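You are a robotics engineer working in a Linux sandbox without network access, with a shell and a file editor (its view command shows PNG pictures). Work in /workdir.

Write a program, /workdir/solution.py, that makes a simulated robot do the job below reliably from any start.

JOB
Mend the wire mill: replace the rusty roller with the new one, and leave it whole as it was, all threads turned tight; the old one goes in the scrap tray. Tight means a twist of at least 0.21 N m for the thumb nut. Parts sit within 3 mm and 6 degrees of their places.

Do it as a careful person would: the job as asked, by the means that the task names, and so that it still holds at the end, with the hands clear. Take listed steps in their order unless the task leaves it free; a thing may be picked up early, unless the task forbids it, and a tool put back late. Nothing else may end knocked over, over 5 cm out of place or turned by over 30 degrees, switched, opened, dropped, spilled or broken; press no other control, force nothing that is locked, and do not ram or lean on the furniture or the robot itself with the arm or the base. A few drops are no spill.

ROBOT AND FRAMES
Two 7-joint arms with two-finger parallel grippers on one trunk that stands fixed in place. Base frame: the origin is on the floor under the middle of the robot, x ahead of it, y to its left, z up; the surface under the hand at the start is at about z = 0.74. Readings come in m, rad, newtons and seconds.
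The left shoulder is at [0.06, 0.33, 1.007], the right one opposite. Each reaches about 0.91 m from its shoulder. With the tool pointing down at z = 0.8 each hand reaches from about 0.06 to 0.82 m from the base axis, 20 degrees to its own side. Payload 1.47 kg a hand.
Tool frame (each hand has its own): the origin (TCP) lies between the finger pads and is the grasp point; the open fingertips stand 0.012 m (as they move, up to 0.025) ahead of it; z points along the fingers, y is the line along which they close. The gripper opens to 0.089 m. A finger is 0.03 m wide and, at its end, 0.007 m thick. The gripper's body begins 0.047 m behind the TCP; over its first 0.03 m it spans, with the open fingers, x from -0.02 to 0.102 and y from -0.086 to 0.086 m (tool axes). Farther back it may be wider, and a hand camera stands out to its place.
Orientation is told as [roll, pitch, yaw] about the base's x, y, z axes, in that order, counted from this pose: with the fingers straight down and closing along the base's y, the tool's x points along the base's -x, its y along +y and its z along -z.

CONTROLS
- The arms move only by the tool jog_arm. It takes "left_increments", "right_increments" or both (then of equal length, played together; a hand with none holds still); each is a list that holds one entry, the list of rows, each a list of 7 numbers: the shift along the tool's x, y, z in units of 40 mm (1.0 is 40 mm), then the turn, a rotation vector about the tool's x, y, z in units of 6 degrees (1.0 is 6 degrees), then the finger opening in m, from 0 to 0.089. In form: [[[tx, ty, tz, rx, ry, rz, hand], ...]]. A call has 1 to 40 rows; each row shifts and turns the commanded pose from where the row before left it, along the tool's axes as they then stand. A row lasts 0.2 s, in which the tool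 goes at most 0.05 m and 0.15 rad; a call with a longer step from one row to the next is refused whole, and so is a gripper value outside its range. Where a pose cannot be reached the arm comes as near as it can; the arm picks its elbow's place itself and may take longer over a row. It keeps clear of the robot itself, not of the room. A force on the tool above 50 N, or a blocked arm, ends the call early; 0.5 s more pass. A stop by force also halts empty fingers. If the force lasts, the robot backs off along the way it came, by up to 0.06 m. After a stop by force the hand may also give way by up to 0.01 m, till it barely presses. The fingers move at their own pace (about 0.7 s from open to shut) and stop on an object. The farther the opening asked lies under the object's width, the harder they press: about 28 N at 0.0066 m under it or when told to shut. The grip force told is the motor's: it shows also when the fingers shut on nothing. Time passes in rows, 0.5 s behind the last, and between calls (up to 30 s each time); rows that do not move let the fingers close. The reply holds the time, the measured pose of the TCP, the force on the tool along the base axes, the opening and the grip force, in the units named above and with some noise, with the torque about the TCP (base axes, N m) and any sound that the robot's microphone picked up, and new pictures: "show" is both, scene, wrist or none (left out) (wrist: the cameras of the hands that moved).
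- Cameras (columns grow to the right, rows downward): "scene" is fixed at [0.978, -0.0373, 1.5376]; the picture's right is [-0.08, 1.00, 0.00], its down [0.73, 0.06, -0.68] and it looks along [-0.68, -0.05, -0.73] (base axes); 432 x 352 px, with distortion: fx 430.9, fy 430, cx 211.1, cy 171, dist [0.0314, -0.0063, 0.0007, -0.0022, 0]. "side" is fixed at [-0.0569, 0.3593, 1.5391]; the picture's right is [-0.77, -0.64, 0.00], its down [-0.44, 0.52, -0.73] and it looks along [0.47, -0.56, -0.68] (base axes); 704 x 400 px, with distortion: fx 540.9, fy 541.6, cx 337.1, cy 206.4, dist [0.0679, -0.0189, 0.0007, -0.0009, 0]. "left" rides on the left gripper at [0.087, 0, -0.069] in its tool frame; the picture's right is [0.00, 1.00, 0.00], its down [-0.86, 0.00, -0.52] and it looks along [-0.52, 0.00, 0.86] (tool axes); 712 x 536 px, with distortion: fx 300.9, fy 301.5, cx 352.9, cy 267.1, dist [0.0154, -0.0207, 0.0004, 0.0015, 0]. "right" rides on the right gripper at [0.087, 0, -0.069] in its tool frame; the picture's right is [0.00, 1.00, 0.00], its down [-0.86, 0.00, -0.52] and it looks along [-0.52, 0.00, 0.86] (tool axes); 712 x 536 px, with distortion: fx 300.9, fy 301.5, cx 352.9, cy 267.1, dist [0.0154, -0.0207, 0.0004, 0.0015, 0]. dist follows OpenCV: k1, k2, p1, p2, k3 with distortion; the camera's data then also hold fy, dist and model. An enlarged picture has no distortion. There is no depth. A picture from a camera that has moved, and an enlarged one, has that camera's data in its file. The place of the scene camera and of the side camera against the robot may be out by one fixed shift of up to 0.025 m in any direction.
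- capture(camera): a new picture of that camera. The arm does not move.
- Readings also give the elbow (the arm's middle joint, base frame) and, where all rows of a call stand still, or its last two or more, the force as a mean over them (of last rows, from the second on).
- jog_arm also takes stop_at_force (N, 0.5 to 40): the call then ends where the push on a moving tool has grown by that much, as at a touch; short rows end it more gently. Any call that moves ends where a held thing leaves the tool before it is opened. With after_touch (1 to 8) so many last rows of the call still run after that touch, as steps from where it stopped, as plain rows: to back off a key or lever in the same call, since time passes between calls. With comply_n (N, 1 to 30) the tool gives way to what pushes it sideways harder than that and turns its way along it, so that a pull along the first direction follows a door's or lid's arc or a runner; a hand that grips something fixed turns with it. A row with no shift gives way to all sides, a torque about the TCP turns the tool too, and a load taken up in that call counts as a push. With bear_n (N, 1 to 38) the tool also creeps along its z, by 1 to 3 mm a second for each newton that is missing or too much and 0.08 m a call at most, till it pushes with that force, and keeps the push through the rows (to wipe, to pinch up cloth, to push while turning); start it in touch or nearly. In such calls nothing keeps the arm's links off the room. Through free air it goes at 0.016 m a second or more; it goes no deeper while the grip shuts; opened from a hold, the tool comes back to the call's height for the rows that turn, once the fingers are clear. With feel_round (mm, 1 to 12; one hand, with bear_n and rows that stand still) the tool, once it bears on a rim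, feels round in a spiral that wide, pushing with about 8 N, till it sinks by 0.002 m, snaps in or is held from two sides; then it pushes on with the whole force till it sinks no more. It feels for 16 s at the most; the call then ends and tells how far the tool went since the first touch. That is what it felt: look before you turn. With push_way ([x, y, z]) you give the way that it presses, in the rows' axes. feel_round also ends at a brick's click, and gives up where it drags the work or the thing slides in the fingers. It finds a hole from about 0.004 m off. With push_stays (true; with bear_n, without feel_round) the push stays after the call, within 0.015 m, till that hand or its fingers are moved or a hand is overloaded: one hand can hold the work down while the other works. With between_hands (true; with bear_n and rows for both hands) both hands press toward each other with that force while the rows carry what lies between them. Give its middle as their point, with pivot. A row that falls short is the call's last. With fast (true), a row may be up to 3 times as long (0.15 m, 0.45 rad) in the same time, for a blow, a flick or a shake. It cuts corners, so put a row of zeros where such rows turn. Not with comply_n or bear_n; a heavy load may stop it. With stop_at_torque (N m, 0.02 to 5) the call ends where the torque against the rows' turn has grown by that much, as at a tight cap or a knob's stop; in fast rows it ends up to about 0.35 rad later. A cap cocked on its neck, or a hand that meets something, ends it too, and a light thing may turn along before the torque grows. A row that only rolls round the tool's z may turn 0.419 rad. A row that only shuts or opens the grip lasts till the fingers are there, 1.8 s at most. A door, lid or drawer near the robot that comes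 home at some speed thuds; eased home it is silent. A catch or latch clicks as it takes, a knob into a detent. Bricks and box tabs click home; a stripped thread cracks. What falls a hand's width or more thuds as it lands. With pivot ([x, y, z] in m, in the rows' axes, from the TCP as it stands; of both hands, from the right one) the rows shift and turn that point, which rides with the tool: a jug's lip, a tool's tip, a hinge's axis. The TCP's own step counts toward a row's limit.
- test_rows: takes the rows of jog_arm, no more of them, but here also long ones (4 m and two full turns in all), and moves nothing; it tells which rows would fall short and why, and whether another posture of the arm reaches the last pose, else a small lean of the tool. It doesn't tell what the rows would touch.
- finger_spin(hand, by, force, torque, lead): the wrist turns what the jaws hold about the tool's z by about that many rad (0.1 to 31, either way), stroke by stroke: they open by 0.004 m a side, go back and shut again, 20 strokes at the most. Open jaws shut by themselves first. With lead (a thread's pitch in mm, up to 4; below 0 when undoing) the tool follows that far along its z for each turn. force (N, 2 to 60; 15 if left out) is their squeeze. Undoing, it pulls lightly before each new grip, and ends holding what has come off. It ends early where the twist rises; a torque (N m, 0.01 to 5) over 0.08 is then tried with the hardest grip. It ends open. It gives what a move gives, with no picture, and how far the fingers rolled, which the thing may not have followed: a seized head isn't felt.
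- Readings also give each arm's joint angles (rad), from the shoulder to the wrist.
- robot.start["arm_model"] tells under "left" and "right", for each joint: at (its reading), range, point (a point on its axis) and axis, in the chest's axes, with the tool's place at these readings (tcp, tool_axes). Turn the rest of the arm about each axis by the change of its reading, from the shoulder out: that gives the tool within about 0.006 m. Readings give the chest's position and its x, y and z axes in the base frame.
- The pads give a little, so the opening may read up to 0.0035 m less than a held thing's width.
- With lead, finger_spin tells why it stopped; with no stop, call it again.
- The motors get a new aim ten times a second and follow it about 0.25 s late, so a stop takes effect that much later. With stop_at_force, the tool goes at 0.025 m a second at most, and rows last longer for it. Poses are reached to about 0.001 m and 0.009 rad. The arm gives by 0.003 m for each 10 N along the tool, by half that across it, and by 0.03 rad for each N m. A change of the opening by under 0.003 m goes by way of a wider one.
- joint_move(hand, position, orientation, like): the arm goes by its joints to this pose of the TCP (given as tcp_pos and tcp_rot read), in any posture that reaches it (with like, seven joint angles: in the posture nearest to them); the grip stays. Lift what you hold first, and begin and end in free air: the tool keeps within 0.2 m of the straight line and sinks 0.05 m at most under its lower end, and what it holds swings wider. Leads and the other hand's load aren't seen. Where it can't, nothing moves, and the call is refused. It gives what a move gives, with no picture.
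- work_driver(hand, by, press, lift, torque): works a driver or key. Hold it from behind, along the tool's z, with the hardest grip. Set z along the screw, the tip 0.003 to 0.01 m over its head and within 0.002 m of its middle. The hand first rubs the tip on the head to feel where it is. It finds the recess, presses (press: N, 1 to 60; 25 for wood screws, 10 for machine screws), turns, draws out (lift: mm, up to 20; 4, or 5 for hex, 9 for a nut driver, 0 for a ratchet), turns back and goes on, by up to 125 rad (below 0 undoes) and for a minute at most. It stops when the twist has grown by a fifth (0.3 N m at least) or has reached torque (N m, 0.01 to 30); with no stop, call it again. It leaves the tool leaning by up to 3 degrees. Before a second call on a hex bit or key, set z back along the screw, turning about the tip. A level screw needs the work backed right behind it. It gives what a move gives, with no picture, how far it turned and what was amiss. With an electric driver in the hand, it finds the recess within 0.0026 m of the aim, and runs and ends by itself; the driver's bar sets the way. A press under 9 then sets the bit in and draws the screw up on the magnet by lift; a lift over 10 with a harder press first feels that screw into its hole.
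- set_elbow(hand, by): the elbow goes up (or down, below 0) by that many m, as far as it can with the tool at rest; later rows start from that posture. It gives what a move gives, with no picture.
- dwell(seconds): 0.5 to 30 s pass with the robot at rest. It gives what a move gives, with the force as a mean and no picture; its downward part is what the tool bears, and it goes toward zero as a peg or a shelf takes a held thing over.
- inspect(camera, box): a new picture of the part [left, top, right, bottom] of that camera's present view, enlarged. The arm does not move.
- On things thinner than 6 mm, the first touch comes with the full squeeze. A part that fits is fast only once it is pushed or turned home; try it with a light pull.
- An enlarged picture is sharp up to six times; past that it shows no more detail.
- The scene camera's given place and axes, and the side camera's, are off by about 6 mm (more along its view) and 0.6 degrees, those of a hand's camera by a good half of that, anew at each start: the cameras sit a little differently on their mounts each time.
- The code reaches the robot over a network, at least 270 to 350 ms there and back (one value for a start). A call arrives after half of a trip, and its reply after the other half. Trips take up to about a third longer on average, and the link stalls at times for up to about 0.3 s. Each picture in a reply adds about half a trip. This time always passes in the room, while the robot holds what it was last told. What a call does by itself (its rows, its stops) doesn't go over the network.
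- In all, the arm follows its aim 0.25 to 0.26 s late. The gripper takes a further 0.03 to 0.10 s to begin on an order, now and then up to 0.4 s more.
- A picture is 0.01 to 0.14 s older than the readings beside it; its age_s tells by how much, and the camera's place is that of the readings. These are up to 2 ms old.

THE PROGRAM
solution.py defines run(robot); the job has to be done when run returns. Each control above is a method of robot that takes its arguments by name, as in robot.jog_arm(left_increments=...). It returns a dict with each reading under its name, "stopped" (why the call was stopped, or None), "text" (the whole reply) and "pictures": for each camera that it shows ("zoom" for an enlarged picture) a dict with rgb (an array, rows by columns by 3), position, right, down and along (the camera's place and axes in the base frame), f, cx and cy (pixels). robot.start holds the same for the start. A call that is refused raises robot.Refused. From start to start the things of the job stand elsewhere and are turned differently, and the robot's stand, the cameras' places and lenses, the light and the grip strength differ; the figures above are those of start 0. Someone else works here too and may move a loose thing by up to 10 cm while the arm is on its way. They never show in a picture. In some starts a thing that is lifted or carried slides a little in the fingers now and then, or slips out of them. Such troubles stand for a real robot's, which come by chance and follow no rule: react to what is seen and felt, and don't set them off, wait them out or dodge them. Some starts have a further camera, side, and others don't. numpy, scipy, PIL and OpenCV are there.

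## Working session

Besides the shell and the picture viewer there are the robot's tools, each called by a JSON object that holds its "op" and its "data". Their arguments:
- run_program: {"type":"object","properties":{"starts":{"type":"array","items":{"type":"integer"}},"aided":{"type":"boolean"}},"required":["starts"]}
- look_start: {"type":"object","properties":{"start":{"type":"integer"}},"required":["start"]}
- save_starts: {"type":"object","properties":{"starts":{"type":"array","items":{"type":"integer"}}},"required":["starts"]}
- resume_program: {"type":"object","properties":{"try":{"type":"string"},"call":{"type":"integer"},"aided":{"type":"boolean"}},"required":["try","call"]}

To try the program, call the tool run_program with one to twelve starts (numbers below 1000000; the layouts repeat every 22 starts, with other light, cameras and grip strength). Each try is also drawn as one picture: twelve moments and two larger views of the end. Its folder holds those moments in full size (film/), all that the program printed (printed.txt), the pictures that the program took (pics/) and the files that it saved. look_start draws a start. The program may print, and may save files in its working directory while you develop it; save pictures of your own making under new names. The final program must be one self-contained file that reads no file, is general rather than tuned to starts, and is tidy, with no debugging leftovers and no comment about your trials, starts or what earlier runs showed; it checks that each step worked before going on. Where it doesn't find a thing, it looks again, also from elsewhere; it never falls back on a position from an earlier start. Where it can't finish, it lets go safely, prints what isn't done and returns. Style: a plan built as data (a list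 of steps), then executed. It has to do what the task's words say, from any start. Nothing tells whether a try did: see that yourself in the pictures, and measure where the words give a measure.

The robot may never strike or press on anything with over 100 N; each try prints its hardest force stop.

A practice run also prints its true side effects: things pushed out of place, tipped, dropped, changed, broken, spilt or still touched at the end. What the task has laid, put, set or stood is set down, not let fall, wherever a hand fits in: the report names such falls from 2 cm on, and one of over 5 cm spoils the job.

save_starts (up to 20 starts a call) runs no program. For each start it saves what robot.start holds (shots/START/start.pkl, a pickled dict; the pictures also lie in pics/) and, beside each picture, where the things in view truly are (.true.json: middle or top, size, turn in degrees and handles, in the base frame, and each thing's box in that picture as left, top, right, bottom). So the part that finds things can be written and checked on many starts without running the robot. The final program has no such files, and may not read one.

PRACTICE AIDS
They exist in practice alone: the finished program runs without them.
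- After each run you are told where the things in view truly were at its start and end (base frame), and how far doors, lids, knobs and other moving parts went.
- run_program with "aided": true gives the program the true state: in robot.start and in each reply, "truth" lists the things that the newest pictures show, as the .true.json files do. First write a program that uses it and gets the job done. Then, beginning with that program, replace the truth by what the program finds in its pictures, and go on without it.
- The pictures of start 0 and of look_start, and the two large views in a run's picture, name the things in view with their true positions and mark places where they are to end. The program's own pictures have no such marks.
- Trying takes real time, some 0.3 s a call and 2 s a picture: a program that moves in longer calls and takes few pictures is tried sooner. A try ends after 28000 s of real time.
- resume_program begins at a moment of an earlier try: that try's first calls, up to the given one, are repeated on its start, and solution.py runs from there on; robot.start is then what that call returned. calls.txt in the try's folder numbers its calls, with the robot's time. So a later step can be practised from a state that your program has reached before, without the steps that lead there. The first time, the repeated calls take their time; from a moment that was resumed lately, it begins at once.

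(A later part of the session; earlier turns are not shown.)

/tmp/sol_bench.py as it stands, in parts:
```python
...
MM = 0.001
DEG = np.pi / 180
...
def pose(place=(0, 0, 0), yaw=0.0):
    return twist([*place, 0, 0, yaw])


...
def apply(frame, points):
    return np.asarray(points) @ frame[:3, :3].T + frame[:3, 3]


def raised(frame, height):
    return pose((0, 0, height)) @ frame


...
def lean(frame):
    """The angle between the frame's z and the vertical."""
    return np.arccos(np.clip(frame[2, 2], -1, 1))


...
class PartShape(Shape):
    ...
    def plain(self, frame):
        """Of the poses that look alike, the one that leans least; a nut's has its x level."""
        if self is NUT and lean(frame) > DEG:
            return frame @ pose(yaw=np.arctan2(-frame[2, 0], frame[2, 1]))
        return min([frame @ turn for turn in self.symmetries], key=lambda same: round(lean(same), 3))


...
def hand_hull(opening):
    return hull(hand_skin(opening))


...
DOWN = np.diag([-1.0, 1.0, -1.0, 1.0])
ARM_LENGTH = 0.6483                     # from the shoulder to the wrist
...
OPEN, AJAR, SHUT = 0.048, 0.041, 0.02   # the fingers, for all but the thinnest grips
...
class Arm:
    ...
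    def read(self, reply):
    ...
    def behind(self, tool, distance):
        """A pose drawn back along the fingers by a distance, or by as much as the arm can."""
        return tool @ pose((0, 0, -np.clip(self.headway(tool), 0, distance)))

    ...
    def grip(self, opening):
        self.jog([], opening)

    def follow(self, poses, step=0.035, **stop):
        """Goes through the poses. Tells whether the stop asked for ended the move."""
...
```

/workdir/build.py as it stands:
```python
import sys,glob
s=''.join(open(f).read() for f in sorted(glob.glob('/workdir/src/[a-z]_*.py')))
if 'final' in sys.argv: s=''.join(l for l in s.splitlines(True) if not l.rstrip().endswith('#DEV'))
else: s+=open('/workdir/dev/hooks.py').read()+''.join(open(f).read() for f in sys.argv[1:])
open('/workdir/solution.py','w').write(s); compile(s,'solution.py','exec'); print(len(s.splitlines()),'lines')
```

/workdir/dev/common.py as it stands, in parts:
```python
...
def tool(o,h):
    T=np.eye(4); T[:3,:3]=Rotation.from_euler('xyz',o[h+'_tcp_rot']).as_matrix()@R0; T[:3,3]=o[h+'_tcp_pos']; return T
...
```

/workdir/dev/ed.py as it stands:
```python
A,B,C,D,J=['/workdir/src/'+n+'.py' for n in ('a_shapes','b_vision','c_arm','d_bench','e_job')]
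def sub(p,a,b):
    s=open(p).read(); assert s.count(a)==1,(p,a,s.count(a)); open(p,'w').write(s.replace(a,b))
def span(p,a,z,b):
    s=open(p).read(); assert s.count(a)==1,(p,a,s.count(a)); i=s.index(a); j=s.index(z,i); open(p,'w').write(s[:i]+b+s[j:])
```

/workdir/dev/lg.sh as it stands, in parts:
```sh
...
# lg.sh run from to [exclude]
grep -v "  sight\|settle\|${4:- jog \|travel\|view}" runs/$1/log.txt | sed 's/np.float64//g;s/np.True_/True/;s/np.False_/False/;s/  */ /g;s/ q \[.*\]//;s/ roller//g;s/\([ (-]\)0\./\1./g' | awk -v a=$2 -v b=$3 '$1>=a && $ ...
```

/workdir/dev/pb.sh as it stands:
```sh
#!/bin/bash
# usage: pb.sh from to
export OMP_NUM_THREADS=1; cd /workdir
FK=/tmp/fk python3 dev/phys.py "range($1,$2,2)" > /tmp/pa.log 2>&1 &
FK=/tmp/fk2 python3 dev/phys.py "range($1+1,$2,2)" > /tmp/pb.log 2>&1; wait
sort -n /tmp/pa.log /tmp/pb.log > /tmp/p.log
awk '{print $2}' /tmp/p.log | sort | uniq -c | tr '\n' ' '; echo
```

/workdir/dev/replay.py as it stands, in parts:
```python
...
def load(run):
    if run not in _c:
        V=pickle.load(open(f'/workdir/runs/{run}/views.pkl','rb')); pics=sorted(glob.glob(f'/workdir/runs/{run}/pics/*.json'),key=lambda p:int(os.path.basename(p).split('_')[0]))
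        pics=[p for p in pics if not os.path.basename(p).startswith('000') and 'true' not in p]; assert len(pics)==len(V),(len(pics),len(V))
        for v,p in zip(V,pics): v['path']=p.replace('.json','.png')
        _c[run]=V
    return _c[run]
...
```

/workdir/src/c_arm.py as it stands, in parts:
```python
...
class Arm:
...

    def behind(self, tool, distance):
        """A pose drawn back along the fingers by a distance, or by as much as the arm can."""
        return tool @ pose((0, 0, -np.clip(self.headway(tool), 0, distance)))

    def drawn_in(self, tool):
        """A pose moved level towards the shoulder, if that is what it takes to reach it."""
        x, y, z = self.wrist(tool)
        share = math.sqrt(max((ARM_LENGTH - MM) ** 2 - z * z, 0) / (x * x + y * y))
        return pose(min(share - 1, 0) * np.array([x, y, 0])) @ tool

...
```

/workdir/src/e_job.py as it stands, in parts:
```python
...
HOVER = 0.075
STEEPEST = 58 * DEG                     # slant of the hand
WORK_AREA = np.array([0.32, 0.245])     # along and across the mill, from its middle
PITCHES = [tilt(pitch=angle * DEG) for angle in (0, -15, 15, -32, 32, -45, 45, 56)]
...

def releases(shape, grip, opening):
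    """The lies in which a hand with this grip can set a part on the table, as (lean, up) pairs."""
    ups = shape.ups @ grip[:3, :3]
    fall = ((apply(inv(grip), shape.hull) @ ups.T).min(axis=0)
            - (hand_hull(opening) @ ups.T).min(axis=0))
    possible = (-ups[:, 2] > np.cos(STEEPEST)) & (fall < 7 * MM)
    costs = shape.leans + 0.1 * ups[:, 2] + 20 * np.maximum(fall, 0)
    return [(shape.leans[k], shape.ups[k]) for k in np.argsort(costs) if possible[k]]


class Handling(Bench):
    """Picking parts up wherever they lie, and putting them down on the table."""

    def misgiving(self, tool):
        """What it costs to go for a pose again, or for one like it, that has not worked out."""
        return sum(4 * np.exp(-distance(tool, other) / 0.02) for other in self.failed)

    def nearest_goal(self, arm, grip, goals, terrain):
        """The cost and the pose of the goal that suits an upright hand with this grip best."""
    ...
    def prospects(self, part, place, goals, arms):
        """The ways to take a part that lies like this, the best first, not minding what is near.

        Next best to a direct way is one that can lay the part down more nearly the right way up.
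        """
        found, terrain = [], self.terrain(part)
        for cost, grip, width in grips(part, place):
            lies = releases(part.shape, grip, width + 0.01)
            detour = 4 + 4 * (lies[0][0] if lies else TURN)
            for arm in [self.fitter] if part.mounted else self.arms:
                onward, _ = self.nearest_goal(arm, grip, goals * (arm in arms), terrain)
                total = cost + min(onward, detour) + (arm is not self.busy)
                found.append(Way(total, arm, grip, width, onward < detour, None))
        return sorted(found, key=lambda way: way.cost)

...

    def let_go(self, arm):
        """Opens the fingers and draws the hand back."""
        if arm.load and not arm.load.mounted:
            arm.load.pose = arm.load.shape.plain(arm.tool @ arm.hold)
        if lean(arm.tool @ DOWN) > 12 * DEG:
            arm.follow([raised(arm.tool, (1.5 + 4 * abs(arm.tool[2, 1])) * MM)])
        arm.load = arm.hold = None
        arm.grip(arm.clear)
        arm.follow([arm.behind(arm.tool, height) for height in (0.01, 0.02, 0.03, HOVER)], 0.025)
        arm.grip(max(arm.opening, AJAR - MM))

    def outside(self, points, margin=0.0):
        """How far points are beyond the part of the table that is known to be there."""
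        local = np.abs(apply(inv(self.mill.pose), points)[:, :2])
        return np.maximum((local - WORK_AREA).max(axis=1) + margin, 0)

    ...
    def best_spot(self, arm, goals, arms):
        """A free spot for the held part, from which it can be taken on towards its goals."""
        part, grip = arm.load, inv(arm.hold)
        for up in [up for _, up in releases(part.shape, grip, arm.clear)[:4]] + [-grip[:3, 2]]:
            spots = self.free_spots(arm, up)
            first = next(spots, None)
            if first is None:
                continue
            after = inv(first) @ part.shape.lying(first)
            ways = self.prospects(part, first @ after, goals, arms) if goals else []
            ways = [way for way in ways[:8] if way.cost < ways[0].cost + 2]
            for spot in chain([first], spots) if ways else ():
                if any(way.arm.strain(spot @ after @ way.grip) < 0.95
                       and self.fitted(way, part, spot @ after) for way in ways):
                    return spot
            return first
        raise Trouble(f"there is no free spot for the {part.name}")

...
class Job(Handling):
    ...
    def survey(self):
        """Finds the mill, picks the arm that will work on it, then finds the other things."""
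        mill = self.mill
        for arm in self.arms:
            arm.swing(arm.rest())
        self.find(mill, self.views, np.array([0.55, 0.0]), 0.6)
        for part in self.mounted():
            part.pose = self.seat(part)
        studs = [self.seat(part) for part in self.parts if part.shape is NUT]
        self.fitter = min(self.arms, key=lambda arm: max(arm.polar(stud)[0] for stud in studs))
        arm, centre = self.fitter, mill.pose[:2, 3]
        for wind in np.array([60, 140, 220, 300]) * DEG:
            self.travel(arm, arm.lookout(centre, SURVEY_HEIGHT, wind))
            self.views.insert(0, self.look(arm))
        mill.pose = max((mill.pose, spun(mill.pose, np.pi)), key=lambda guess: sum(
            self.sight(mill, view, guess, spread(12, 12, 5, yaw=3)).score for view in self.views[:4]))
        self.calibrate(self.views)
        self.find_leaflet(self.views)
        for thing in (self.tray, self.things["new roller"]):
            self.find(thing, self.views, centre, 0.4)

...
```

```bash
cd /workdir && python3 - <<'E'
exec(open('/workdir/dev/ed.py').read())
span(J,"    def let_go(self, arm):","    def outside(",'''    def let_go(self, arm):
        """Opens the fingers and draws the hand back, the lower finger first going aside."""
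        if arm.load and not arm.load.mounted:
            arm.load.pose = arm.load.shape.plain(arm.tool @ arm.hold)
        arm.load = arm.hold = None
        across = arm.tool[:3, 1]
        if lean(arm.tool @ DOWN) > 12 * DEG and abs(across[2]) < RAMP:
            arm.follow([raised(arm.tool, 1.5 * MM)])
        arm.grip(arm.clear)
        if abs(across[2]) > RAMP:
            arm.follow([pose(across * across[2] * (-18, -18, 5) * MM) @ arm.tool], 4 * MM)
        arm.follow([arm.behind(arm.tool, height) for height in (0.01, 0.02, 0.03, HOVER)], 0.025)
        arm.grip(max(arm.opening, AJAR - MM))

''')
span(J,"def releases(shape, grip, opening):","class Handling",'''def releases(shape, grip, width):
    """The lies in which a hand with this grip can set a part on the table, as (lean, up) pairs.

    A part that falls the last bit must not do so onto a finger, or it rolls down it.
    """
    ups = shape.ups @ grip[:3, :3]
    fall = ((apply(inv(grip), shape.hull) @ ups.T).min(axis=0)
            - (hand_hull(round(width, 3)) @ ups.T).min(axis=0))
    possible = (-ups[:, 2] > np.cos(STEEPEST)) & (fall < np.where(abs(ups[:, 1]) > RAMP, 0, 7 * MM))
    costs = shape.leans + 0.1 * ups[:, 2] + 20 * np.maximum(fall, 0)
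    return [(shape.leans[k], shape.ups[k]) for k in np.argsort(costs) if possible[k]]


''')
sub(J,"WORK_AREA = ","RAMP = 0.2                              # slope of the fingers' way from which one is under the part\nWORK_AREA = ")
sub(J,"releases(part.shape, grip, width + 0.01)","releases(part.shape, grip, width)")
sub(J,"releases(part.shape, grip, arm.clear)","releases(part.shape, grip, arm.width)")
span(C,"    def behind(self, tool, distance):","    def drawn_in",'''    def behind(self, tool, distance):
        """A pose drawn back along the fingers by a distance, or by as much as the arm can."""
        wrist, back = self.wrist(tool), -tool[:3, 2]
        room = math.sqrt(max((wrist @ back) ** 2 + ARM_LENGTH ** 2 - wrist @ wrist, 0)) - wrist @ back
        return tool @ pose((0, 0, -np.clip(room, 0, distance)))

''')
E
python3 build.py; PLACE='roller:tilt(rng.choice([73,-73,85,-100])*DEG)' timeout 550 dev/pb.sh 0 16; cut -c1-150 /tmp/p.log
```

```text
2040 lines
     16 ok 
0 ok L15 s7 grooved (-221  -98  27) lean  18 t 64 parks 1 drags 0 hard 8 cpu 10
1 ok L20 s7 grooved (-180  -54  15) lean  78 t 85 parks 1 drags 0 hard 11 cpu 12
2 ok L15 s7 grooved (-142   20  23) lean   8 t 69 parks 1 drags 0 hard 9 cpu 10
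3 ok L13 s7 grooved (-195  -29  15) lean  88 t 128 parks 3 drags 0 hard 12 cpu 21
4 ok L11 s6 new rol (-189  -18  15) lean  85 t 225 parks 7 drags 0 hard 11 cpu 31
5 ok L9 s6 new rol (-162   27  15) lean  74 t 70 parks 1 drags 0 hard 9 cpu 12
6 ok L20 s6 new rol (-183  -39  15) lean  86 t 65 parks 1 drags 0 hard 9 cpu 8
7 ok L19 s7 grooved (-118    4  15) lean  79 t 107 parks 1 drags 1 hard 12 cpu 29
8 ok L11 s6 new rol (-181 -107  15) lean  80 t 163 parks 5 drags 0 hard 9 cpu 23
9 ok L18 s6 new rol (-148 -125  15) lean  74 t 127 parks 3 drags 0 hard 9 cpu 18
10 ok L13 s6 new rol (-163  -74  15) lean  89 t 87 parks 1 drags 0 hard 10 cpu 10
11 ok L4 s7 grooved (-199   -4  15) lean  75 t 63 parks 1 drags 0 hard 10 cpu 7
12 ok L7 s6 new rol (-194  -12  15) lean  80 t 71 parks 1 drags 0 hard 10 cpu 9
13 ok L17 s7 grooved (-200  -11  15) lean  80 t 58 parks 1 drags 0 hard 8 cpu 6
14 ok L6 s6 new rol (-166  -42  20) lean  86 t 142 parks 3 drags 0 hard 9 cpu 20
15 ok L19 s6 new rol (-316   -6  15) lean   0 t 45 parks 0 drags 0 hard 10 cpu 3
```

```bash
cd /workdir && PLACE='roller:tilt(rng.choice([73,-73,85,-100])*DEG)' OMP_NUM_THREADS=1 python3 dev/phys.py "[4,8]" v 2>&1 | sed 's/np.float64//g;s/np.True_/True/;s/np.False_/False/;s/  */ /g;s/new roller//' | awk '/ hold /{h=$0; next} / way /{if(!w){print}; w=1; next} {w=0; if(/spot/)print h; print}' | cut -c1-170 | head -40
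```

```text
 6.1 way  ('left', 'cost 9.75', False, (0.047), '(0.5178 0.2649 0.7703 y173 p-0 r5)') T (-.1895 -.0176 .0149 y-142 p-0 r-84)
 21.2 hold  0.90 [ 0.877 -0.089 17.675 88.021 -0.094 0.459] T (-.1901 -.0169 .0149 y-142 p-0 r-81)
 21.2 spot  (-0.2000 -0.0350 0.0150 y-142 p-0 r-73) (0.4984 0.2622 0.7721 y174 p0 r15) T (-.1901 -.0169 .0149 y-142 p-0 r-81)
 28.5 lowered True (0.4987 0.2576 0.7553 y173 p0 r-73) 0.3 T (-.2001 -.0349 .0150 y-142 p-0 r-73)
 33.6 way  ('left', 'cost 9.38', False, (0.047), '(0.4963 0.2571 0.7714 y173 p-0 r15)') T (-.1975 -.0383 .0149 y-142 p-0 r-90)
 44.1 hold  0.90 [ -1.555 0.21 17.353 102.433 -0.145 0.198] T (-.1980 -.0376 .0149 y-141 p-0 r-87)
 44.1 spot  (-0.2000 -0.0350 0.0150 y-126 p0 r-107) (0.5005 0.2567 0.7723 y-171 p0 r-5) T (-.1980 -.0376 .0149 y-141 p-0 r-87)
 51.9 lowered True (0.4988 0.2577 0.7550 y-171 p0 r-107) 0.0 T (-.2002 -.0349 .0150 y-127 p-0 r-107)
 55.8 way  ('left', 'cost 9.05', False, (0.047), '(0.4974 0.2592 0.7709 y-171 p0 r-11)') T (-.2045 -.0317 .0149 y-127 p-0 r-87)
 66.3 hold  0.90 [-2.621 0.039 17.173 76.702 -0.762 -0.296] T (-.2033 -.0326 .0149 y-127 p-0 r-92)
 66.3 spot  (-0.2000 -0.0500 0.0150 y-127 p0 r-73) (0.4906 0.2485 0.7721 y-173 p0 r4) T (-.2033 -.0326 .0149 y-127 p-0 r-92)
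 73.8 lowered True (0.4883 0.2471 0.7549 y-172 p-1 r-73) -0.1 T (-.2000 -.0499 .0150 y-127 p0 r-73)
 77.7 way  ('left', 'cost 8.57', False, (0.047), '(0.4877 0.2458 0.7712 y-173 p-0 r-1)') T (-.1992 -.0505 .0149 y-127 p-0 r-77)
 88.1 hold  0.90 [ 1.573 -0.086 15.512 77.299 -0.069 -0.338] T (-.1986 -.0509 .0149 y-127 p-0 r-81)
 88.1 spot  (-0.2000 -0.0500 0.0150 y-127 p0 r-73) (0.4866 0.2479 0.7705 y-172 p-0 r4) T (-.1986 -.0509 .0149 y-127 p-0 r-81)
 95.6 lowered True (0.4882 0.2470 0.7550 y-172 p-0 r-73) 0.0 T (-.2003 -.0501 .0150 y-127 p-0 r-73)
 99.5 way  ('left', 'cost 8.75', False, (0.047), '(0.4883 0.2450 0.7714 y-170 p0 r4)') T (-.1975 -.0522 .0149 y-127 p-0 r-86)
 110.0 hold  0.90 [ 1.344 -0.005 16.592 89.872 0.066 0.202] T (-.1974 -.0524 .0149 y-126 p-0 r-90)
 110.0 spot  (-0.2000 -0.0500 0.0150 y-126 p-0 r-73) (0.4861 0.2516 0.7709 y-171 p0 r17) T (-.1974 -.0524 .0149 y-126 p-0 r-90)
 117.7 lowered True (0.4882 0.2470 0.7547 y-171 p0 r-73) -0.3 T (-.2001 -.0499 .0150 y-126 p-0 r-73)
 122.8 way  ('left', 'cost 9.78', False, (0.047), '(0.4887 0.2407 0.7699 y-170 p0 r-5)') T (-.1952 -.0534 .0149 y-126 p-0 r-97)
 135.1 hold  0.90 [ 0.408 -0.138 14.723 -91.305 0.34 0.501] T (-.1958 -.0530 .0210 y-127 p-0 r-95)
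 135.1 spot  (-0.2000 -0.0500 0.0147 y-128 p0 r90) (0.4880 0.2466 0.7694 y-172 p-1 r-1) T (-.1958 -.0530 .0210 y-127 p-0 r-95)
 142.2 lowered True (0.4882 0.2470 0.7549 y-173 p-0 r90) 0.2 T (-.2000 -.0501 .0149 y-128 p-0 r-90)
 146.1 way  ('left', 'cost 8.51', False, (0.047), '(0.4881 0.2470 0.7712 y-172 p-0 r-0)') T (-.1996 -.0505 .0149 y-128 p-0 r-92)
 158.1 hold  0.90 [ -0.425 -0.081 23.217 -48.999 -1.1 0.196] T (-.1965 -.0527 .0150 y-127 p-0 r-105)
 158.1 spot  (-0.2300 -0.0950 0.0170 y-97 p0 r10) (0.4443 0.2250 0.7750 y-142 p1 r-39) T (-.1965 -.0527 .0150 y-127 p-0 r-105)
 166.9 lowered True (0.4352 0.2364 0.7568 y-142 p0 r10) -0.2 T (-.2301 -.0951 .0170 y-97 p-0 r-170)
 172.3 way  ('left', 'cost 1.45', True, (0.047), '(0.4377 0.2318 0.7718 y39 p-0 r0)') T (-.2271 -.0954 .0153 y-97 p0 r-180)
 208.8 put in [ 0.171 0.168 -0.228 0.343 -0.258 0.002] T (.0006 .0001 .0753 y-0 p-0 r180)
4 ok L11 s6 new rol (-189 -18 15) lean 85 t 225 parks 7 drags 0 hard 11 cpu 37
 5.5 way  ('left', 'cost 9.49', False, (0.04), '(0.4558 0.2070 0.7752 y148 p-0 r28)') T (-.1813 -.1073 .0149 y-168 p-0 r-101)
 24.1 hold  0.90 [ 1.246 -0.104 17.831 -75.63 -0.463 0.509] T (-.1813 -.1077 .0149 y-168 p-0 r-103)
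 24.1 spot  (-0.2000 -0.0950 0.0150 y-168 p0 r73) (0.4548 0.2152 0.7728 y147 p0 r-3) T (-.1813 -.1077 .0149 y-168 p-0 r-103)
 31.4 lowered True (0.4564 0.2153 0.7548 y147 p0 r73) -0.2 T (-.2002 -.0946 .0150 y-168 p-0 r-107)
 35.3 way  ('left', 'cost 8.54', False, (0.047), '(0.4598 0.2198 0.7712 y147 p0 r-0)') T (-.2010 -.0910 .0149 y-168 p-0 r-93)
 44.8 hold  0.90 [ 0.398 -0.089 16.231 -91.08 -0.311 -0.192] T (-.2011 -.0902 .0149 y-168 p-0 r-89)
 44.8 spot  (-0.2000 -0.0950 0.0150 y-153 p-0 r107) (0.4573 0.2196 0.7706 y162 p0 r16) T (-.2011 -.0902 .0149 y-168 p-0 r-89)
 52.3 lowered True (0.4564 0.2152 0.7552 y162 p0 r107) 0.2 T (-.2001 -.0949 .0150 y-153 p-0 r-73)
 57.5 way  ('left', 'cost 9.41', False, (0.047), '(0.4559 0.2159 0.7714 y161 p-0 r15)') T (-.1982 -.0985 .0149 y-153 p-0 r-89)
```

```bash
cd /workdir && ls && wc -l src/*.py && cat build.py && cat dev/ed.py && cat dev/pb.sh
```

```text
build.py
dev
e1.py
exp
lib0.py
mont.py
pics
runs
shots
solution.py
src
src_v1
src_v2
start0
v
  455 src/a_shapes.py
  267 src/b_vision.py
  218 src/c_arm.py
  342 src/d_bench.py
  698 src/e_job.py
 1980 total
import sys,glob
s=''.join(open(f).read() for f in sorted(glob.glob('/workdir/src/[a-z]_*.py')))
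if 'final' in sys.argv: s=''.join(l for l in s.splitlines(True) if not l.rstrip().endswith('#DEV'))
else: s+=open('/workdir/dev/hooks.py').read()+''.join(open(f).read() for f in sys.argv[1:])
open('/workdir/solution.py','w').write(s); compile(s,'solution.py','exec'); print(len(s.splitlines()),'lines')
A,B,C,D,J=['/workdir/src/'+n+'.py' for n in ('a_shapes','b_vision','c_arm','d_bench','e_job')]
def sub(p,a,b):
    s=open(p).read(); assert s.count(a)==1,(p,a,s.count(a)); open(p,'w').write(s.replace(a,b))
def span(p,a,z,b):
    s=open(p).read(); assert s.count(a)==1,(p,a,s.count(a)); i=s.index(a); j=s.index(z,i); open(p,'w').write(s[:i]+b+s[j:])
#!/bin/bash
# usage: pb.sh from to
export OMP_NUM_THREADS=1; cd /workdir
FK=/tmp/fk python3 dev/phys.py "range($1,$2,2)" > /tmp/pa.log 2>&1 &
FK=/tmp/fk2 python3 dev/phys.py "range($1+1,$2,2)" > /tmp/pb.log 2>&1; wait
sort -n /tmp/pa.log /tmp/pb.log > /tmp/p.log
awk '{print $2}' /tmp/p.log | sort | uniq -c | tr '\n' ' '; echo
```

```bash
cd /workdir && cat src/a*.py
```

```text
"""Mend the wire mill: swap the rusty roller for the new one and screw the mill together again.

The hand cameras find the things by fitting their known shapes to the pictures. PLAN, at the
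end of the file, lists the steps of the job; each is checked, and tried again if it failed.
"""
import copy
import math
from collections import namedtuple
from functools import cached_property, lru_cache, partial
from itertools import chain, compress, islice, product

import cv2
import numpy as np
from numpy.linalg import inv, norm
from scipy.ndimage import map_coordinates, maximum_filter1d
from scipy.spatial import ConvexHull
from scipy.spatial.transform import Rotation

MM = 0.001
DEG = np.pi / 180
TURN = 2 * np.pi
TABLE_HEIGHT = 0.74


class Trouble(Exception):
    """A step did not work out."""


# ------------------------------------------------------------------ poses (4 x 4 matrices)

def pose(place=(0, 0, 0), yaw=0.0):
    return twist([*place, 0, 0, yaw])


def tilt(roll=0.0, pitch=0.0):
    return twist([0, 0, 0, roll, pitch, 0])


def twist(step):
    """The pose with this shift and this rotation vector."""
    result = np.eye(4)
    result[:3, :3] = Rotation.from_rotvec(step[3:]).as_matrix()
    result[:3, 3] = step[:3]
    return result


def untwist(frame):
    return np.r_[frame[:3, 3], Rotation.from_matrix(frame[:3, :3]).as_rotvec()]


def apply(frame, points):
    return np.asarray(points) @ frame[:3, :3].T + frame[:3, 3]


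def raised(frame, height):
    return pose((0, 0, height)) @ frame


def spun(frame, angle):
    """A pose turned about the vertical through its own origin."""
    return pose(frame[:3, 3], angle) @ pose(-frame[:3, 3]) @ frame


def righted(frame, up):
    """A pose turned the shortest way, till this direction of its own points straight up."""
    axis = np.cross(up, frame[2, :3])
    angle = np.arctan2(norm(axis), frame[2, :3] @ up)
    return frame @ twist([0, 0, 0, *axis / np.sinc(angle / np.pi)])


def heading(frame):
    if abs(frame[2, 0]) > 0.9:
        return np.arctan2(-frame[0, 1], frame[1, 1])
    return np.arctan2(frame[1, 0], frame[0, 0])


def facing(frame, point):
    """A pose rolled about its x till its z is nearest to a point."""
    _, y, z = apply(inv(frame), point)
    return frame @ tilt(np.arctan2(-y, z))


def lean(frame):
    """The angle between the frame's z and the vertical."""
    return np.arccos(np.clip(frame[2, 2], -1, 1))


def apart(a, b):
    """The level distance between two poses."""
    return norm(a[:2, 3] - b[:2, 3])


def distance(a, b):
    """How far two poses differ, with a degree counting as about a millimetre."""
    change = untwist(inv(a) @ b)
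    return max(norm(change[:3]), 0.06 * norm(change[3:]))


def wrap(angle):
    return (angle + np.pi) % TURN - np.pi


def grid(*axes):
    return np.array(list(product(*[np.atleast_1d(axis) for axis in axes])), float)


def ring(radius, z, count=12):
    angle = np.arange(count) * TURN / count
    return np.c_[radius * np.cos(angle), radius * np.sin(angle), np.full(count, z)]


# ------------------------------------------------------------------ shapes (sizes in mm)

class Solid:
    """A box, or a cylinder along one of the axes. A hollow one only shows its rims."""

    def __init__(self, x, y, z, axis=None, bevel=1.0, hollow=False):
        low, high = np.sort([x, y, z], axis=1).T * MM
        self.centre, self.half = (low + high) / 2, (high - low) / 2
        self.axis, self.bevel, self.hollow = axis, bevel * MM, hollow

    def shifted(self, offset):
        spans = (self.centre + offset + np.outer([-1, 1], self.half)).T / MM
        return Solid(*spans, self.axis, self.bevel / MM, self.hollow)

    @cached_property
    def skin(self):
        """Points all over the surface."""
        spacing = max(7 * MM, self.half.max() / 12)
        unit = grid(*[np.linspace(-1, 1, int(2 * h / spacing) + 2) for h in self.half])
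        unit = unit[np.abs(unit).max(axis=1) == 1]
        if self.axis is not None:
            across = np.arange(3) != self.axis
            unit[:, across] /= np.maximum(norm(unit[:, across], axis=1), 1)[:, None]
        return self.centre + unit * self.half

    def distance(self, points):
        """How far points are outside the solid; below zero inside."""
        over = np.abs(points - self.centre) - self.half
        if self.axis is not None:
            across = np.arange(3) != self.axis
            radial = norm((points - self.centre)[:, across], axis=1) - self.half[across][0]
            over = np.c_[over[:, self.axis], radial]
        return norm(np.maximum(over, 0), axis=1) + np.minimum(over.max(axis=1), 0)

    def hides(self, points, eye):
        """Whether the line of sight from each point to the eye passes through the solid."""
        half = (self.half - (0.6 if self.axis is None else 0.3) * MM)[:, None]
        start, way = (points - self.centre).T.copy(), (eye - points + 1e-9).T.copy()
        a, b = (-half - start) / way, (half - start) / way
        enter, leave = np.minimum(a, b).max(axis=0), np.maximum(a, b).min(axis=0)
        if self.axis is not None:
            across = np.arange(3) != self.axis
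            start, way = start[across], way[across]
            square, mixed = (way * way).sum(axis=0), (start * way).sum(axis=0)
            root = mixed ** 2 - square * ((start * start).sum(axis=0) - half[across][0] ** 2)
            root = np.sqrt(np.maximum(root, 0))
            enter = np.maximum(enter, (-mixed - root) / square)
            leave = np.minimum(leave, (-mixed + root) / square)
        return (leave > np.maximum(enter, 0)) & (enter < 1)

    def edges(self, eye):
        """Points on the edges that face the eye, with the directions of these edges."""
        found = [np.zeros((0, 2, 3))]
        for a in range(3) if self.axis is None else [self.axis]:
            order = [a, (a + 1) % 3, (a + 2) % 3]
            half, sight = self.half[order].tolist(), (eye - self.centre)[order].tolist()
            count = min(int(half[0] / (2 * MM)) + 2, 24)
            rows = [(half[0] * (1.7 * k / (count - 1) - 0.85), y, z, 1, 0, 0)
                    for y, z in self.corners(half[1:], sight[1:]) for k in range(count)]
            if self.axis is not None:
                count, radius = int(half[1] / MM) + 14, half[1]
                circle = [(math.cos(k * TURN / count), math.sin(k * TURN / count)) for k in range(count)]
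                rows += [(end, y * radius, z * radius, 0, -z, y)
                         for end in (-half[0], half[0]) for y, z in circle
                         if sight[0] / end > 1 or y * sight[1] + z * sight[2] > radius]
            found.append(np.reshape(rows, (-1, 2, 3))[:, :, np.argsort(order)])
        return np.concatenate(found) + [self.centre, (0, 0, 0)]

    def corners(self, half, sight):
        """Where the edges along one axis cross the section across it, as seen from a point."""
        if self.axis is not None:
            radius, far = half[0], math.hypot(*sight)
            if far <= radius or self.hollow:
                return []
            middle, wide = math.atan2(sight[1], sight[0]), math.acos(radius / far)
            return [(radius * math.cos(a), radius * math.sin(a)) for a in (middle - wide, middle + wide)]
        found = []
        for out_y, out_z in product((-1, 1), repeat=2):
            y, z = out_y * (half[0] - self.bevel), out_z * (half[1] - self.bevel)
            view_y, view_z = sight[0] - y, sight[1] - z
            faces = (out_y * view_y > 0) + (out_z * view_z > 0)
            if faces == 1:
                side = view_y * out_z - view_z * out_y
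                out_y, out_z = -view_z * side, view_y * side
            if faces:
                scale = self.bevel / math.hypot(out_y, out_z)
                found.append((y + scale * out_y, z + scale * out_z))
        return found


def hidden(solids, points, eye):
    """Which of the points are hidden from the eye by any of the solids."""
    result = np.zeros(len(points), bool)
    if len(points):
        low, high = points.min(axis=0), points.max(axis=0)
        centres = np.array([solid.centre for solid in solids]) - (low + high) / 2
        reaches = np.array([solid.half for solid in solids]) + (high - low) / 2
        bounds = np.array([centres - reaches, centres + reaches]) / (eye - (low + high) / 2 + 1e-9)
        near = bounds.max(axis=0).min(axis=1) > np.maximum(bounds.min(axis=0).max(axis=1), 0)
        for solid in compress(solids, near):
            if not solid.hollow:
                result |= solid.hides(points, eye)
    return result


def box(half_x, half_y, z, bevel=1.0):
    return Solid((-half_x, half_x), (-half_y, half_y), z, bevel=bevel)


def post(x, y, z, radius, hollow=False):
    return Solid((x - radius, x + radius), (y - radius, y + radius), z, axis=2, hollow=hollow)


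def shaft(x, z, radius):
    return Solid(x, (-radius, radius), (z - radius, z + radius), axis=0)


def mirrored(make):
    return [solid for side in (-1, 1) for solid in make(side)]


def hull(points):
    return points[ConvexHull(points).vertices]


class Shape:
    """Solids, and what tells them in a picture.

    Patches are (colour, weight, points); a weight below zero asks for any other colour. Lines are
    (direction, weight, points), and help where glare bleaches the colours. Order is that of the
    shape's symmetry about z.
    """

    def __init__(self, solids, patches, lines=(), order=1):
        self.solids, self.patches, self.lines, self.order = solids, patches, lines, order
        self.symmetries = [pose(yaw=k * TURN / order) for k in range(order)]
        self.skin = np.concatenate([solid.skin for solid in solids])
        self.hull = hull(self.skin)
        self.rest = -self.hull[:, 2].min()
        self.stills = np.array([[0.0, 0.0, 1.0]])

    def bottom(self, frame):
        return apply(frame, self.hull)[:, 2].min()

    def resting(self, frame, level=TABLE_HEIGHT):
        """A pose let down till the shape touches a level surface."""
        return raised(frame, level - self.bottom(frame))

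    def lying(self, frame):
        """The nearest pose in which the shape lies still on the table."""
        return self.resting(righted(frame, max(self.stills, key=lambda up: up @ frame[2, :3])))


class PartShape(Shape):
    """The shape of a loose part.

    Spans are the ways across it, from finger to finger, and each passes through its core line.
    Shifts move a grip off the middle. Lies are the (roll, pitch) in which it may be let go: from
    those up to 60 degrees it settles the right way up, in the others it stays.
    """

    def __init__(self, solids, patches, lines, spans, core, shifts, lies, rolls, order=1, flips=False):
        super().__init__(solids, patches, lines, order)
        self.symmetries += [tilt(np.pi)] * flips
        self.spans, self.core, self.shifts = (np.array(v) * MM for v in (spans, core, shifts))
        lies = [tilt(roll * DEG, pitch * DEG) for roll, pitch in lies]
        self.ups = np.array([(lie @ turn)[2, :3] for lie in lies for turn in self.symmetries])
        self.leans = np.repeat([lean(lie) for lie in lies], len(self.symmetries))
        self.stills = self.ups[(self.leans == 0) | (self.leans > 61 * DEG)]
        self.rolls = rolls

    def plain(self, frame):
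        """Of the poses that look alike, the one that leans least; a nut's has its x level."""
        if self is NUT and lean(frame) > DEG:
            return frame @ pose(yaw=np.arctan2(-frame[2, 0], frame[2, 1]))
        return min([frame @ turn for turn in self.symmetries], key=lambda same: round(lean(same), 3))


STUD_X, STUD_TOP, THREAD_PITCH = 79, 146, 1.25 * MM

# The mill's origin is on the table between its studs, and its x points to the crank.
MILL = Shape(
    [box(99.3, 50, (0, 14), 2), box(37, 20.5, (0, 46), 2), shaft((104, 151), 28, 8.6)]
    + mirrored(lambda s: [
        Solid((s * 36.7, s * 53), (-28, 28), (0, 60)),
        Solid((s * 36.7, s * 53), (-28, -12.2), (0, 114), bevel=1.5),
        Solid((s * 36.7, s * 53), (12.2, 28), (0, 114), bevel=1.5),
        post(s * STUD_X, 0, (0, 124), 8.9), post(s * STUD_X, 0, (124, STUD_TOP - 0.5), 3.4),
        post(s * 82, -36, (0, 15), 7), post(s * 82, 36, (0, 15), 7)]),
    [("blue", 1, grid((-93, -65, -30, 0, 30, 65, 93), (-43, 43), 14)),
     ("blue", 1, grid((-54, -36, -18, 0, 18, 36, 54), (-10, 10), 136)),
     ("blue", -1, np.r_[grid((-90, -45, 0, 45, 90), (-64, 64), 0),
                        grid((-113, 113), (-40, 40), 0)]),
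     ("blue", -1, grid((-87, -71, 71, 87), (-7, 7), 153)),
     ("dark", 0.6, grid((118, 130, 142), (-3, 3), 34)),
     ("dark", -0.6, grid((-118, -130, -142), (-3, 3), 34))])

TRAY = Shape(
    [box(84, 46, (0, 4))] + mirrored(lambda s: [
        Solid((-80, 80), (s * 44.5, s * 47.5), (0, 24), bevel=0.5),
        Solid((s * 82, s * 85), (-42, 42), (0, 24), bevel=0.5)]),
    [("red", 1, grid(np.linspace(-75, 75, 6), (-38, 0, 38), 20)),
     ("red", -1, np.r_[grid((-60, 0, 60), (-60, 60), 20), grid((-97, 97), (-25, 25), 20)])],
    order=2)

# The leaflet's face leans back; as an obstacle it counts as a flight of steps.
LEAFLET_LEAN = 27 * DEG


def on_leaflet(across, up):
    x, slant = grid(across, up).T
    return np.c_[x, slant * np.sin(LEAFLET_LEAN) - 94.5, slant * np.cos(LEAFLET_LEAN)]


LEAFLET_STEPS = (0, 5, 11, 18, 27, 38, 50, 65, 80, 100, 120, 145, 170, 195, 220, 245, 275)
LEAFLET = Shape(
    [Solid((-220, 220), (low * np.tan(LEAFLET_LEAN) - 95, 100), (low, high))
     for low, high in zip(LEAFLET_STEPS, LEAFLET_STEPS[1:])],
    [("blue", 1, np.r_[on_leaflet((-172, -150), (180, 195)), on_leaflet((-55, -25), (45, 80)),
                       on_leaflet((68, 110, 155), (48, 87))]),
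     ("grey", 1, np.r_[on_leaflet(np.linspace(-198, 198, 7), (12, 135, 288)),
                       on_leaflet((-200, 45, 200), (40, 70, 100))]),
     ("blue", -1, np.r_[on_leaflet((-200, -108, 45, 185), (50, 90)),
                        on_leaflet((-160, -30, 110), (15, 135))]),
     ("grey", -0.5, grid(np.linspace(-190, 190, 7), -108, 0))])
LEAFLET_FOOT = Shape(
    LEAFLET.solids[:1],
    [("grey", 1, on_leaflet(np.linspace(-195, 195, 27), (2, 5, 9))),
     ("grey", -1, grid(np.linspace(-195, 195, 27), (-96.5, -99.5, -103.5), 0))])

BRIDGE = PartShape(
    [box(94.7, 16, (-6, 6), 0.5)] + mirrored(lambda s: [
        Solid((s * 38, s * 52), (-9, 9), (-10, -6)), post(s * STUD_X, 0, (5, 6), 5, hollow=True)]),
    [("blue", 1, grid((-89, -60, -30, 0, 30, 60, 89), (-11, -4, 4, 11), 6)),
     ("blue", -1, np.r_[grid((-80, -40, 0, 40, 80), (-28, 28), 0), grid((-106, 106), (-8, 8), 0)])],
    [(0, 1, grid(np.linspace(-85, 85, 7), (-16, 16), 3)), (90, 0.5, grid((-95, 95), (-8, 8), 3))],
    spans=[(0, 32, 0), (0, -32, 0), (0, 0, 12), (0, 0, -12)], core=grid(range(-60, 61, 3), 0, (-3, 3)),
    shifts=(0, -12, 12, -24, 24), order=2, rolls=(0, 90, 180, -90),
    lies=[(0, 0), (15, 0), (30, 0), (45, 0), (58, 0), (0, 90), (90, 0), (180, 0)])

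# The nut's origin is the middle of its head.
NUT = PartShape(
    [post(0, 0, (-5.8, 5.8), 15.5), post(0, 0, (-11, -5.8), 8.9),
     post(0, 0, (5, 5.8), 4.3, hollow=True), post(0, 0, (-11, -10.2), 4.3, hollow=True)],
    [("brass", 1, ring(10.5, 5.8)), ("brass", -1, ring(26, 5.8))],
    [(90 + 30 * k, 0.25, point[None]) for k, point in enumerate(ring(15.5, 5.8))],
    spans=ring(31, 0), core=grid(0, 0, (-4, 0, 4)), shifts=(0, -4, 4, -8, 8), order=12, rolls=(0, 90, 180),
    lies=[(0, 0), (15, 0), (30, 0), (45, 0), (90, 0), (180, 0)])


def roller(barrel):
    """A roller has its origin in the middle of its barrel, and its x points to its gear."""
    return PartShape(
        [shaft((-35.4, 35.4), 0, 14.9), shaft((-55.4, -53), 0, 5.9), shaft((55.7, 64), 0, 15)]
        + mirrored(lambda s: [Solid((s * 36.8, s * 53), (-11, 11), (-15.3, 15.3), bevel=1.5)]),
        [(barrel, 1, grid((-26, -13, 0, 13, 26), (-4, 4), 15)),
         ("brass", 0.6, grid((-48, -42, 42, 48), (-6, 0, 6), 15)),
         ("brass", -0.6, np.r_[grid((-45, 45), (-33, 33), 8), grid((-74, 76), (-6, 6), 8)]),
         ("dark", 0.4, grid((59, 62), (-8, 0, 8), 15)),
         ("dark", -0.4, grid((-59, -62), (-8, 0, 8), 15))],
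        [(90, 2, grid((-53, -37, 37, 53), (-6, 0, 6), 15)),
         (0, 1, grid((-48, -42, 42, 48), (-11, 11), 15)),
         (0, 1, grid((-26, -13, 0, 13, 26), (-15.5, 15.5), 0)),
         (90, 0.5, grid(64, (-9, 0, 9), 8)),
         (90, -1, grid((-20, -10, 0, 10, 20), (-6, 6), 15))],
        spans=np.roll(ring(30, 0, 24), 1, axis=1), core=grid(range(-33, 34, 3), 0, 0),
        shifts=(0, -10, 10, -18, 18), flips=True, rolls=(0, 75, -75),
        lies=[(roll, 0) for roll in (0, -10, 10, -20, 20, -27, 27, -73, 73, 90)])


FINGER_TIP = 24.6 * MM                  # ahead of the tool, when the fingers grip a part
PALM = [box(38, 50, (-230, -47)), Solid((-65, 0), (-35, 35), (-150, -90))]
CAMERA = Solid((20, 115), (-18, 18), (-130, -58))


@lru_cache(maxsize=None)
def gripper(opening):
    """The hand's solids in its tool frame, with the fingers this many mm apart."""
    gap = opening / 2
    tip = 55 * np.sqrt(1 - ((opening - 18) / 110) ** 2) - 30
    return PALM + mirrored(lambda s: [
        Solid((-16, 16), (s * gap, s * (gap + 8)), (tip - 15, tip)),
        Solid((-16, 16), (s * gap, s * (gap + 14)), (tip - 35, tip - 15)),
        Solid((-16, 16), (s * gap, s * (gap + 28)), (tip - 50, tip - 35)),
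        Solid((-16, 16), (s * gap, s * (gap + 42)), (-100, tip - 50))])


@lru_cache(maxsize=None)
def hand_skin(opening):
    """Points on the hand, its camera and its wrist, and on the fingertips as they close."""
    gap = round(opening / MM) / 2
    solids = gripper(2 * gap) + [CAMERA, post(0, 0, (-300, -205), 115)] + mirrored(lambda s: [
        Solid((-16, 16), (s * (gap - 6), s * gap), (15, FINGER_TIP / MM))])
    return np.concatenate([solid.skin for solid in solids])


@lru_cache(maxsize=None)
def hand_hull(opening):
    return hull(hand_skin(opening))


class Thing:
    """Something on the table: its shape, where it is, and for a part its seat in the mill."""

    def __init__(self, name, shape, seat=None):
        self.name, self.shape = name, shape
        self.seat = None if seat is None else pose(np.array(seat) * MM)
        self.pose = None
        self.mounted = False
        self.fell_at = None             # where it left the fingers, till it is laid down again
        self.height = 0.0               # of a nut on its stud, over its seat

    def lose(self, last_place):
        self.pose, self.mounted, self.fell_at = None, False, last_place[:2, 3]


class Terrain:
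    """How high the things stand, as a map of the space in front of the robot."""

    CELL, CORNER, CELLS = 2 * MM, np.array([0.0, -0.9]), (600, 900)

    def __init__(self, things):
        self.maps = {0: np.full(self.CELLS[::-1], TABLE_HEIGHT, np.float32)}
        skins = [apply(thing.pose, solid.skin) for thing in things for solid in thing.shape.solids]
        for skin in sorted(skins, key=lambda skin: skin[:, 2].max()):
            cv2.fillConvexPoly(self.maps[0], cv2.convexHull(self.cells(skin)), skin[:, 2].max())

    def cells(self, points):
        cells = np.rint((points[:, :2] - self.CORNER) / self.CELL).astype(np.int32)
        return np.clip(cells, 0, np.array(self.CELLS, np.int32) - 1)

    def heights(self, points, margin=0.0):
        """The height of the highest thing within a margin round each point."""
        reach = round(margin / self.CELL)
        if reach not in self.maps:
            disc = cv2.getStructuringElement(cv2.MORPH_ELLIPSE, (2 * reach + 1,) * 2)
            self.maps[reach] = cv2.dilate(self.maps[0], disc)
        x, y = self.cells(points).T
        return self.maps[reach][y, x]

    def headroom(self, frame, skin, margin, floor=TABLE_HEIGHT):
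        """How far a body can sink from a pose, keeping a margin on all sides."""
        points = apply(frame, skin)
        return (points[:, 2] - np.maximum(self.heights(points, margin), floor)).min()
```

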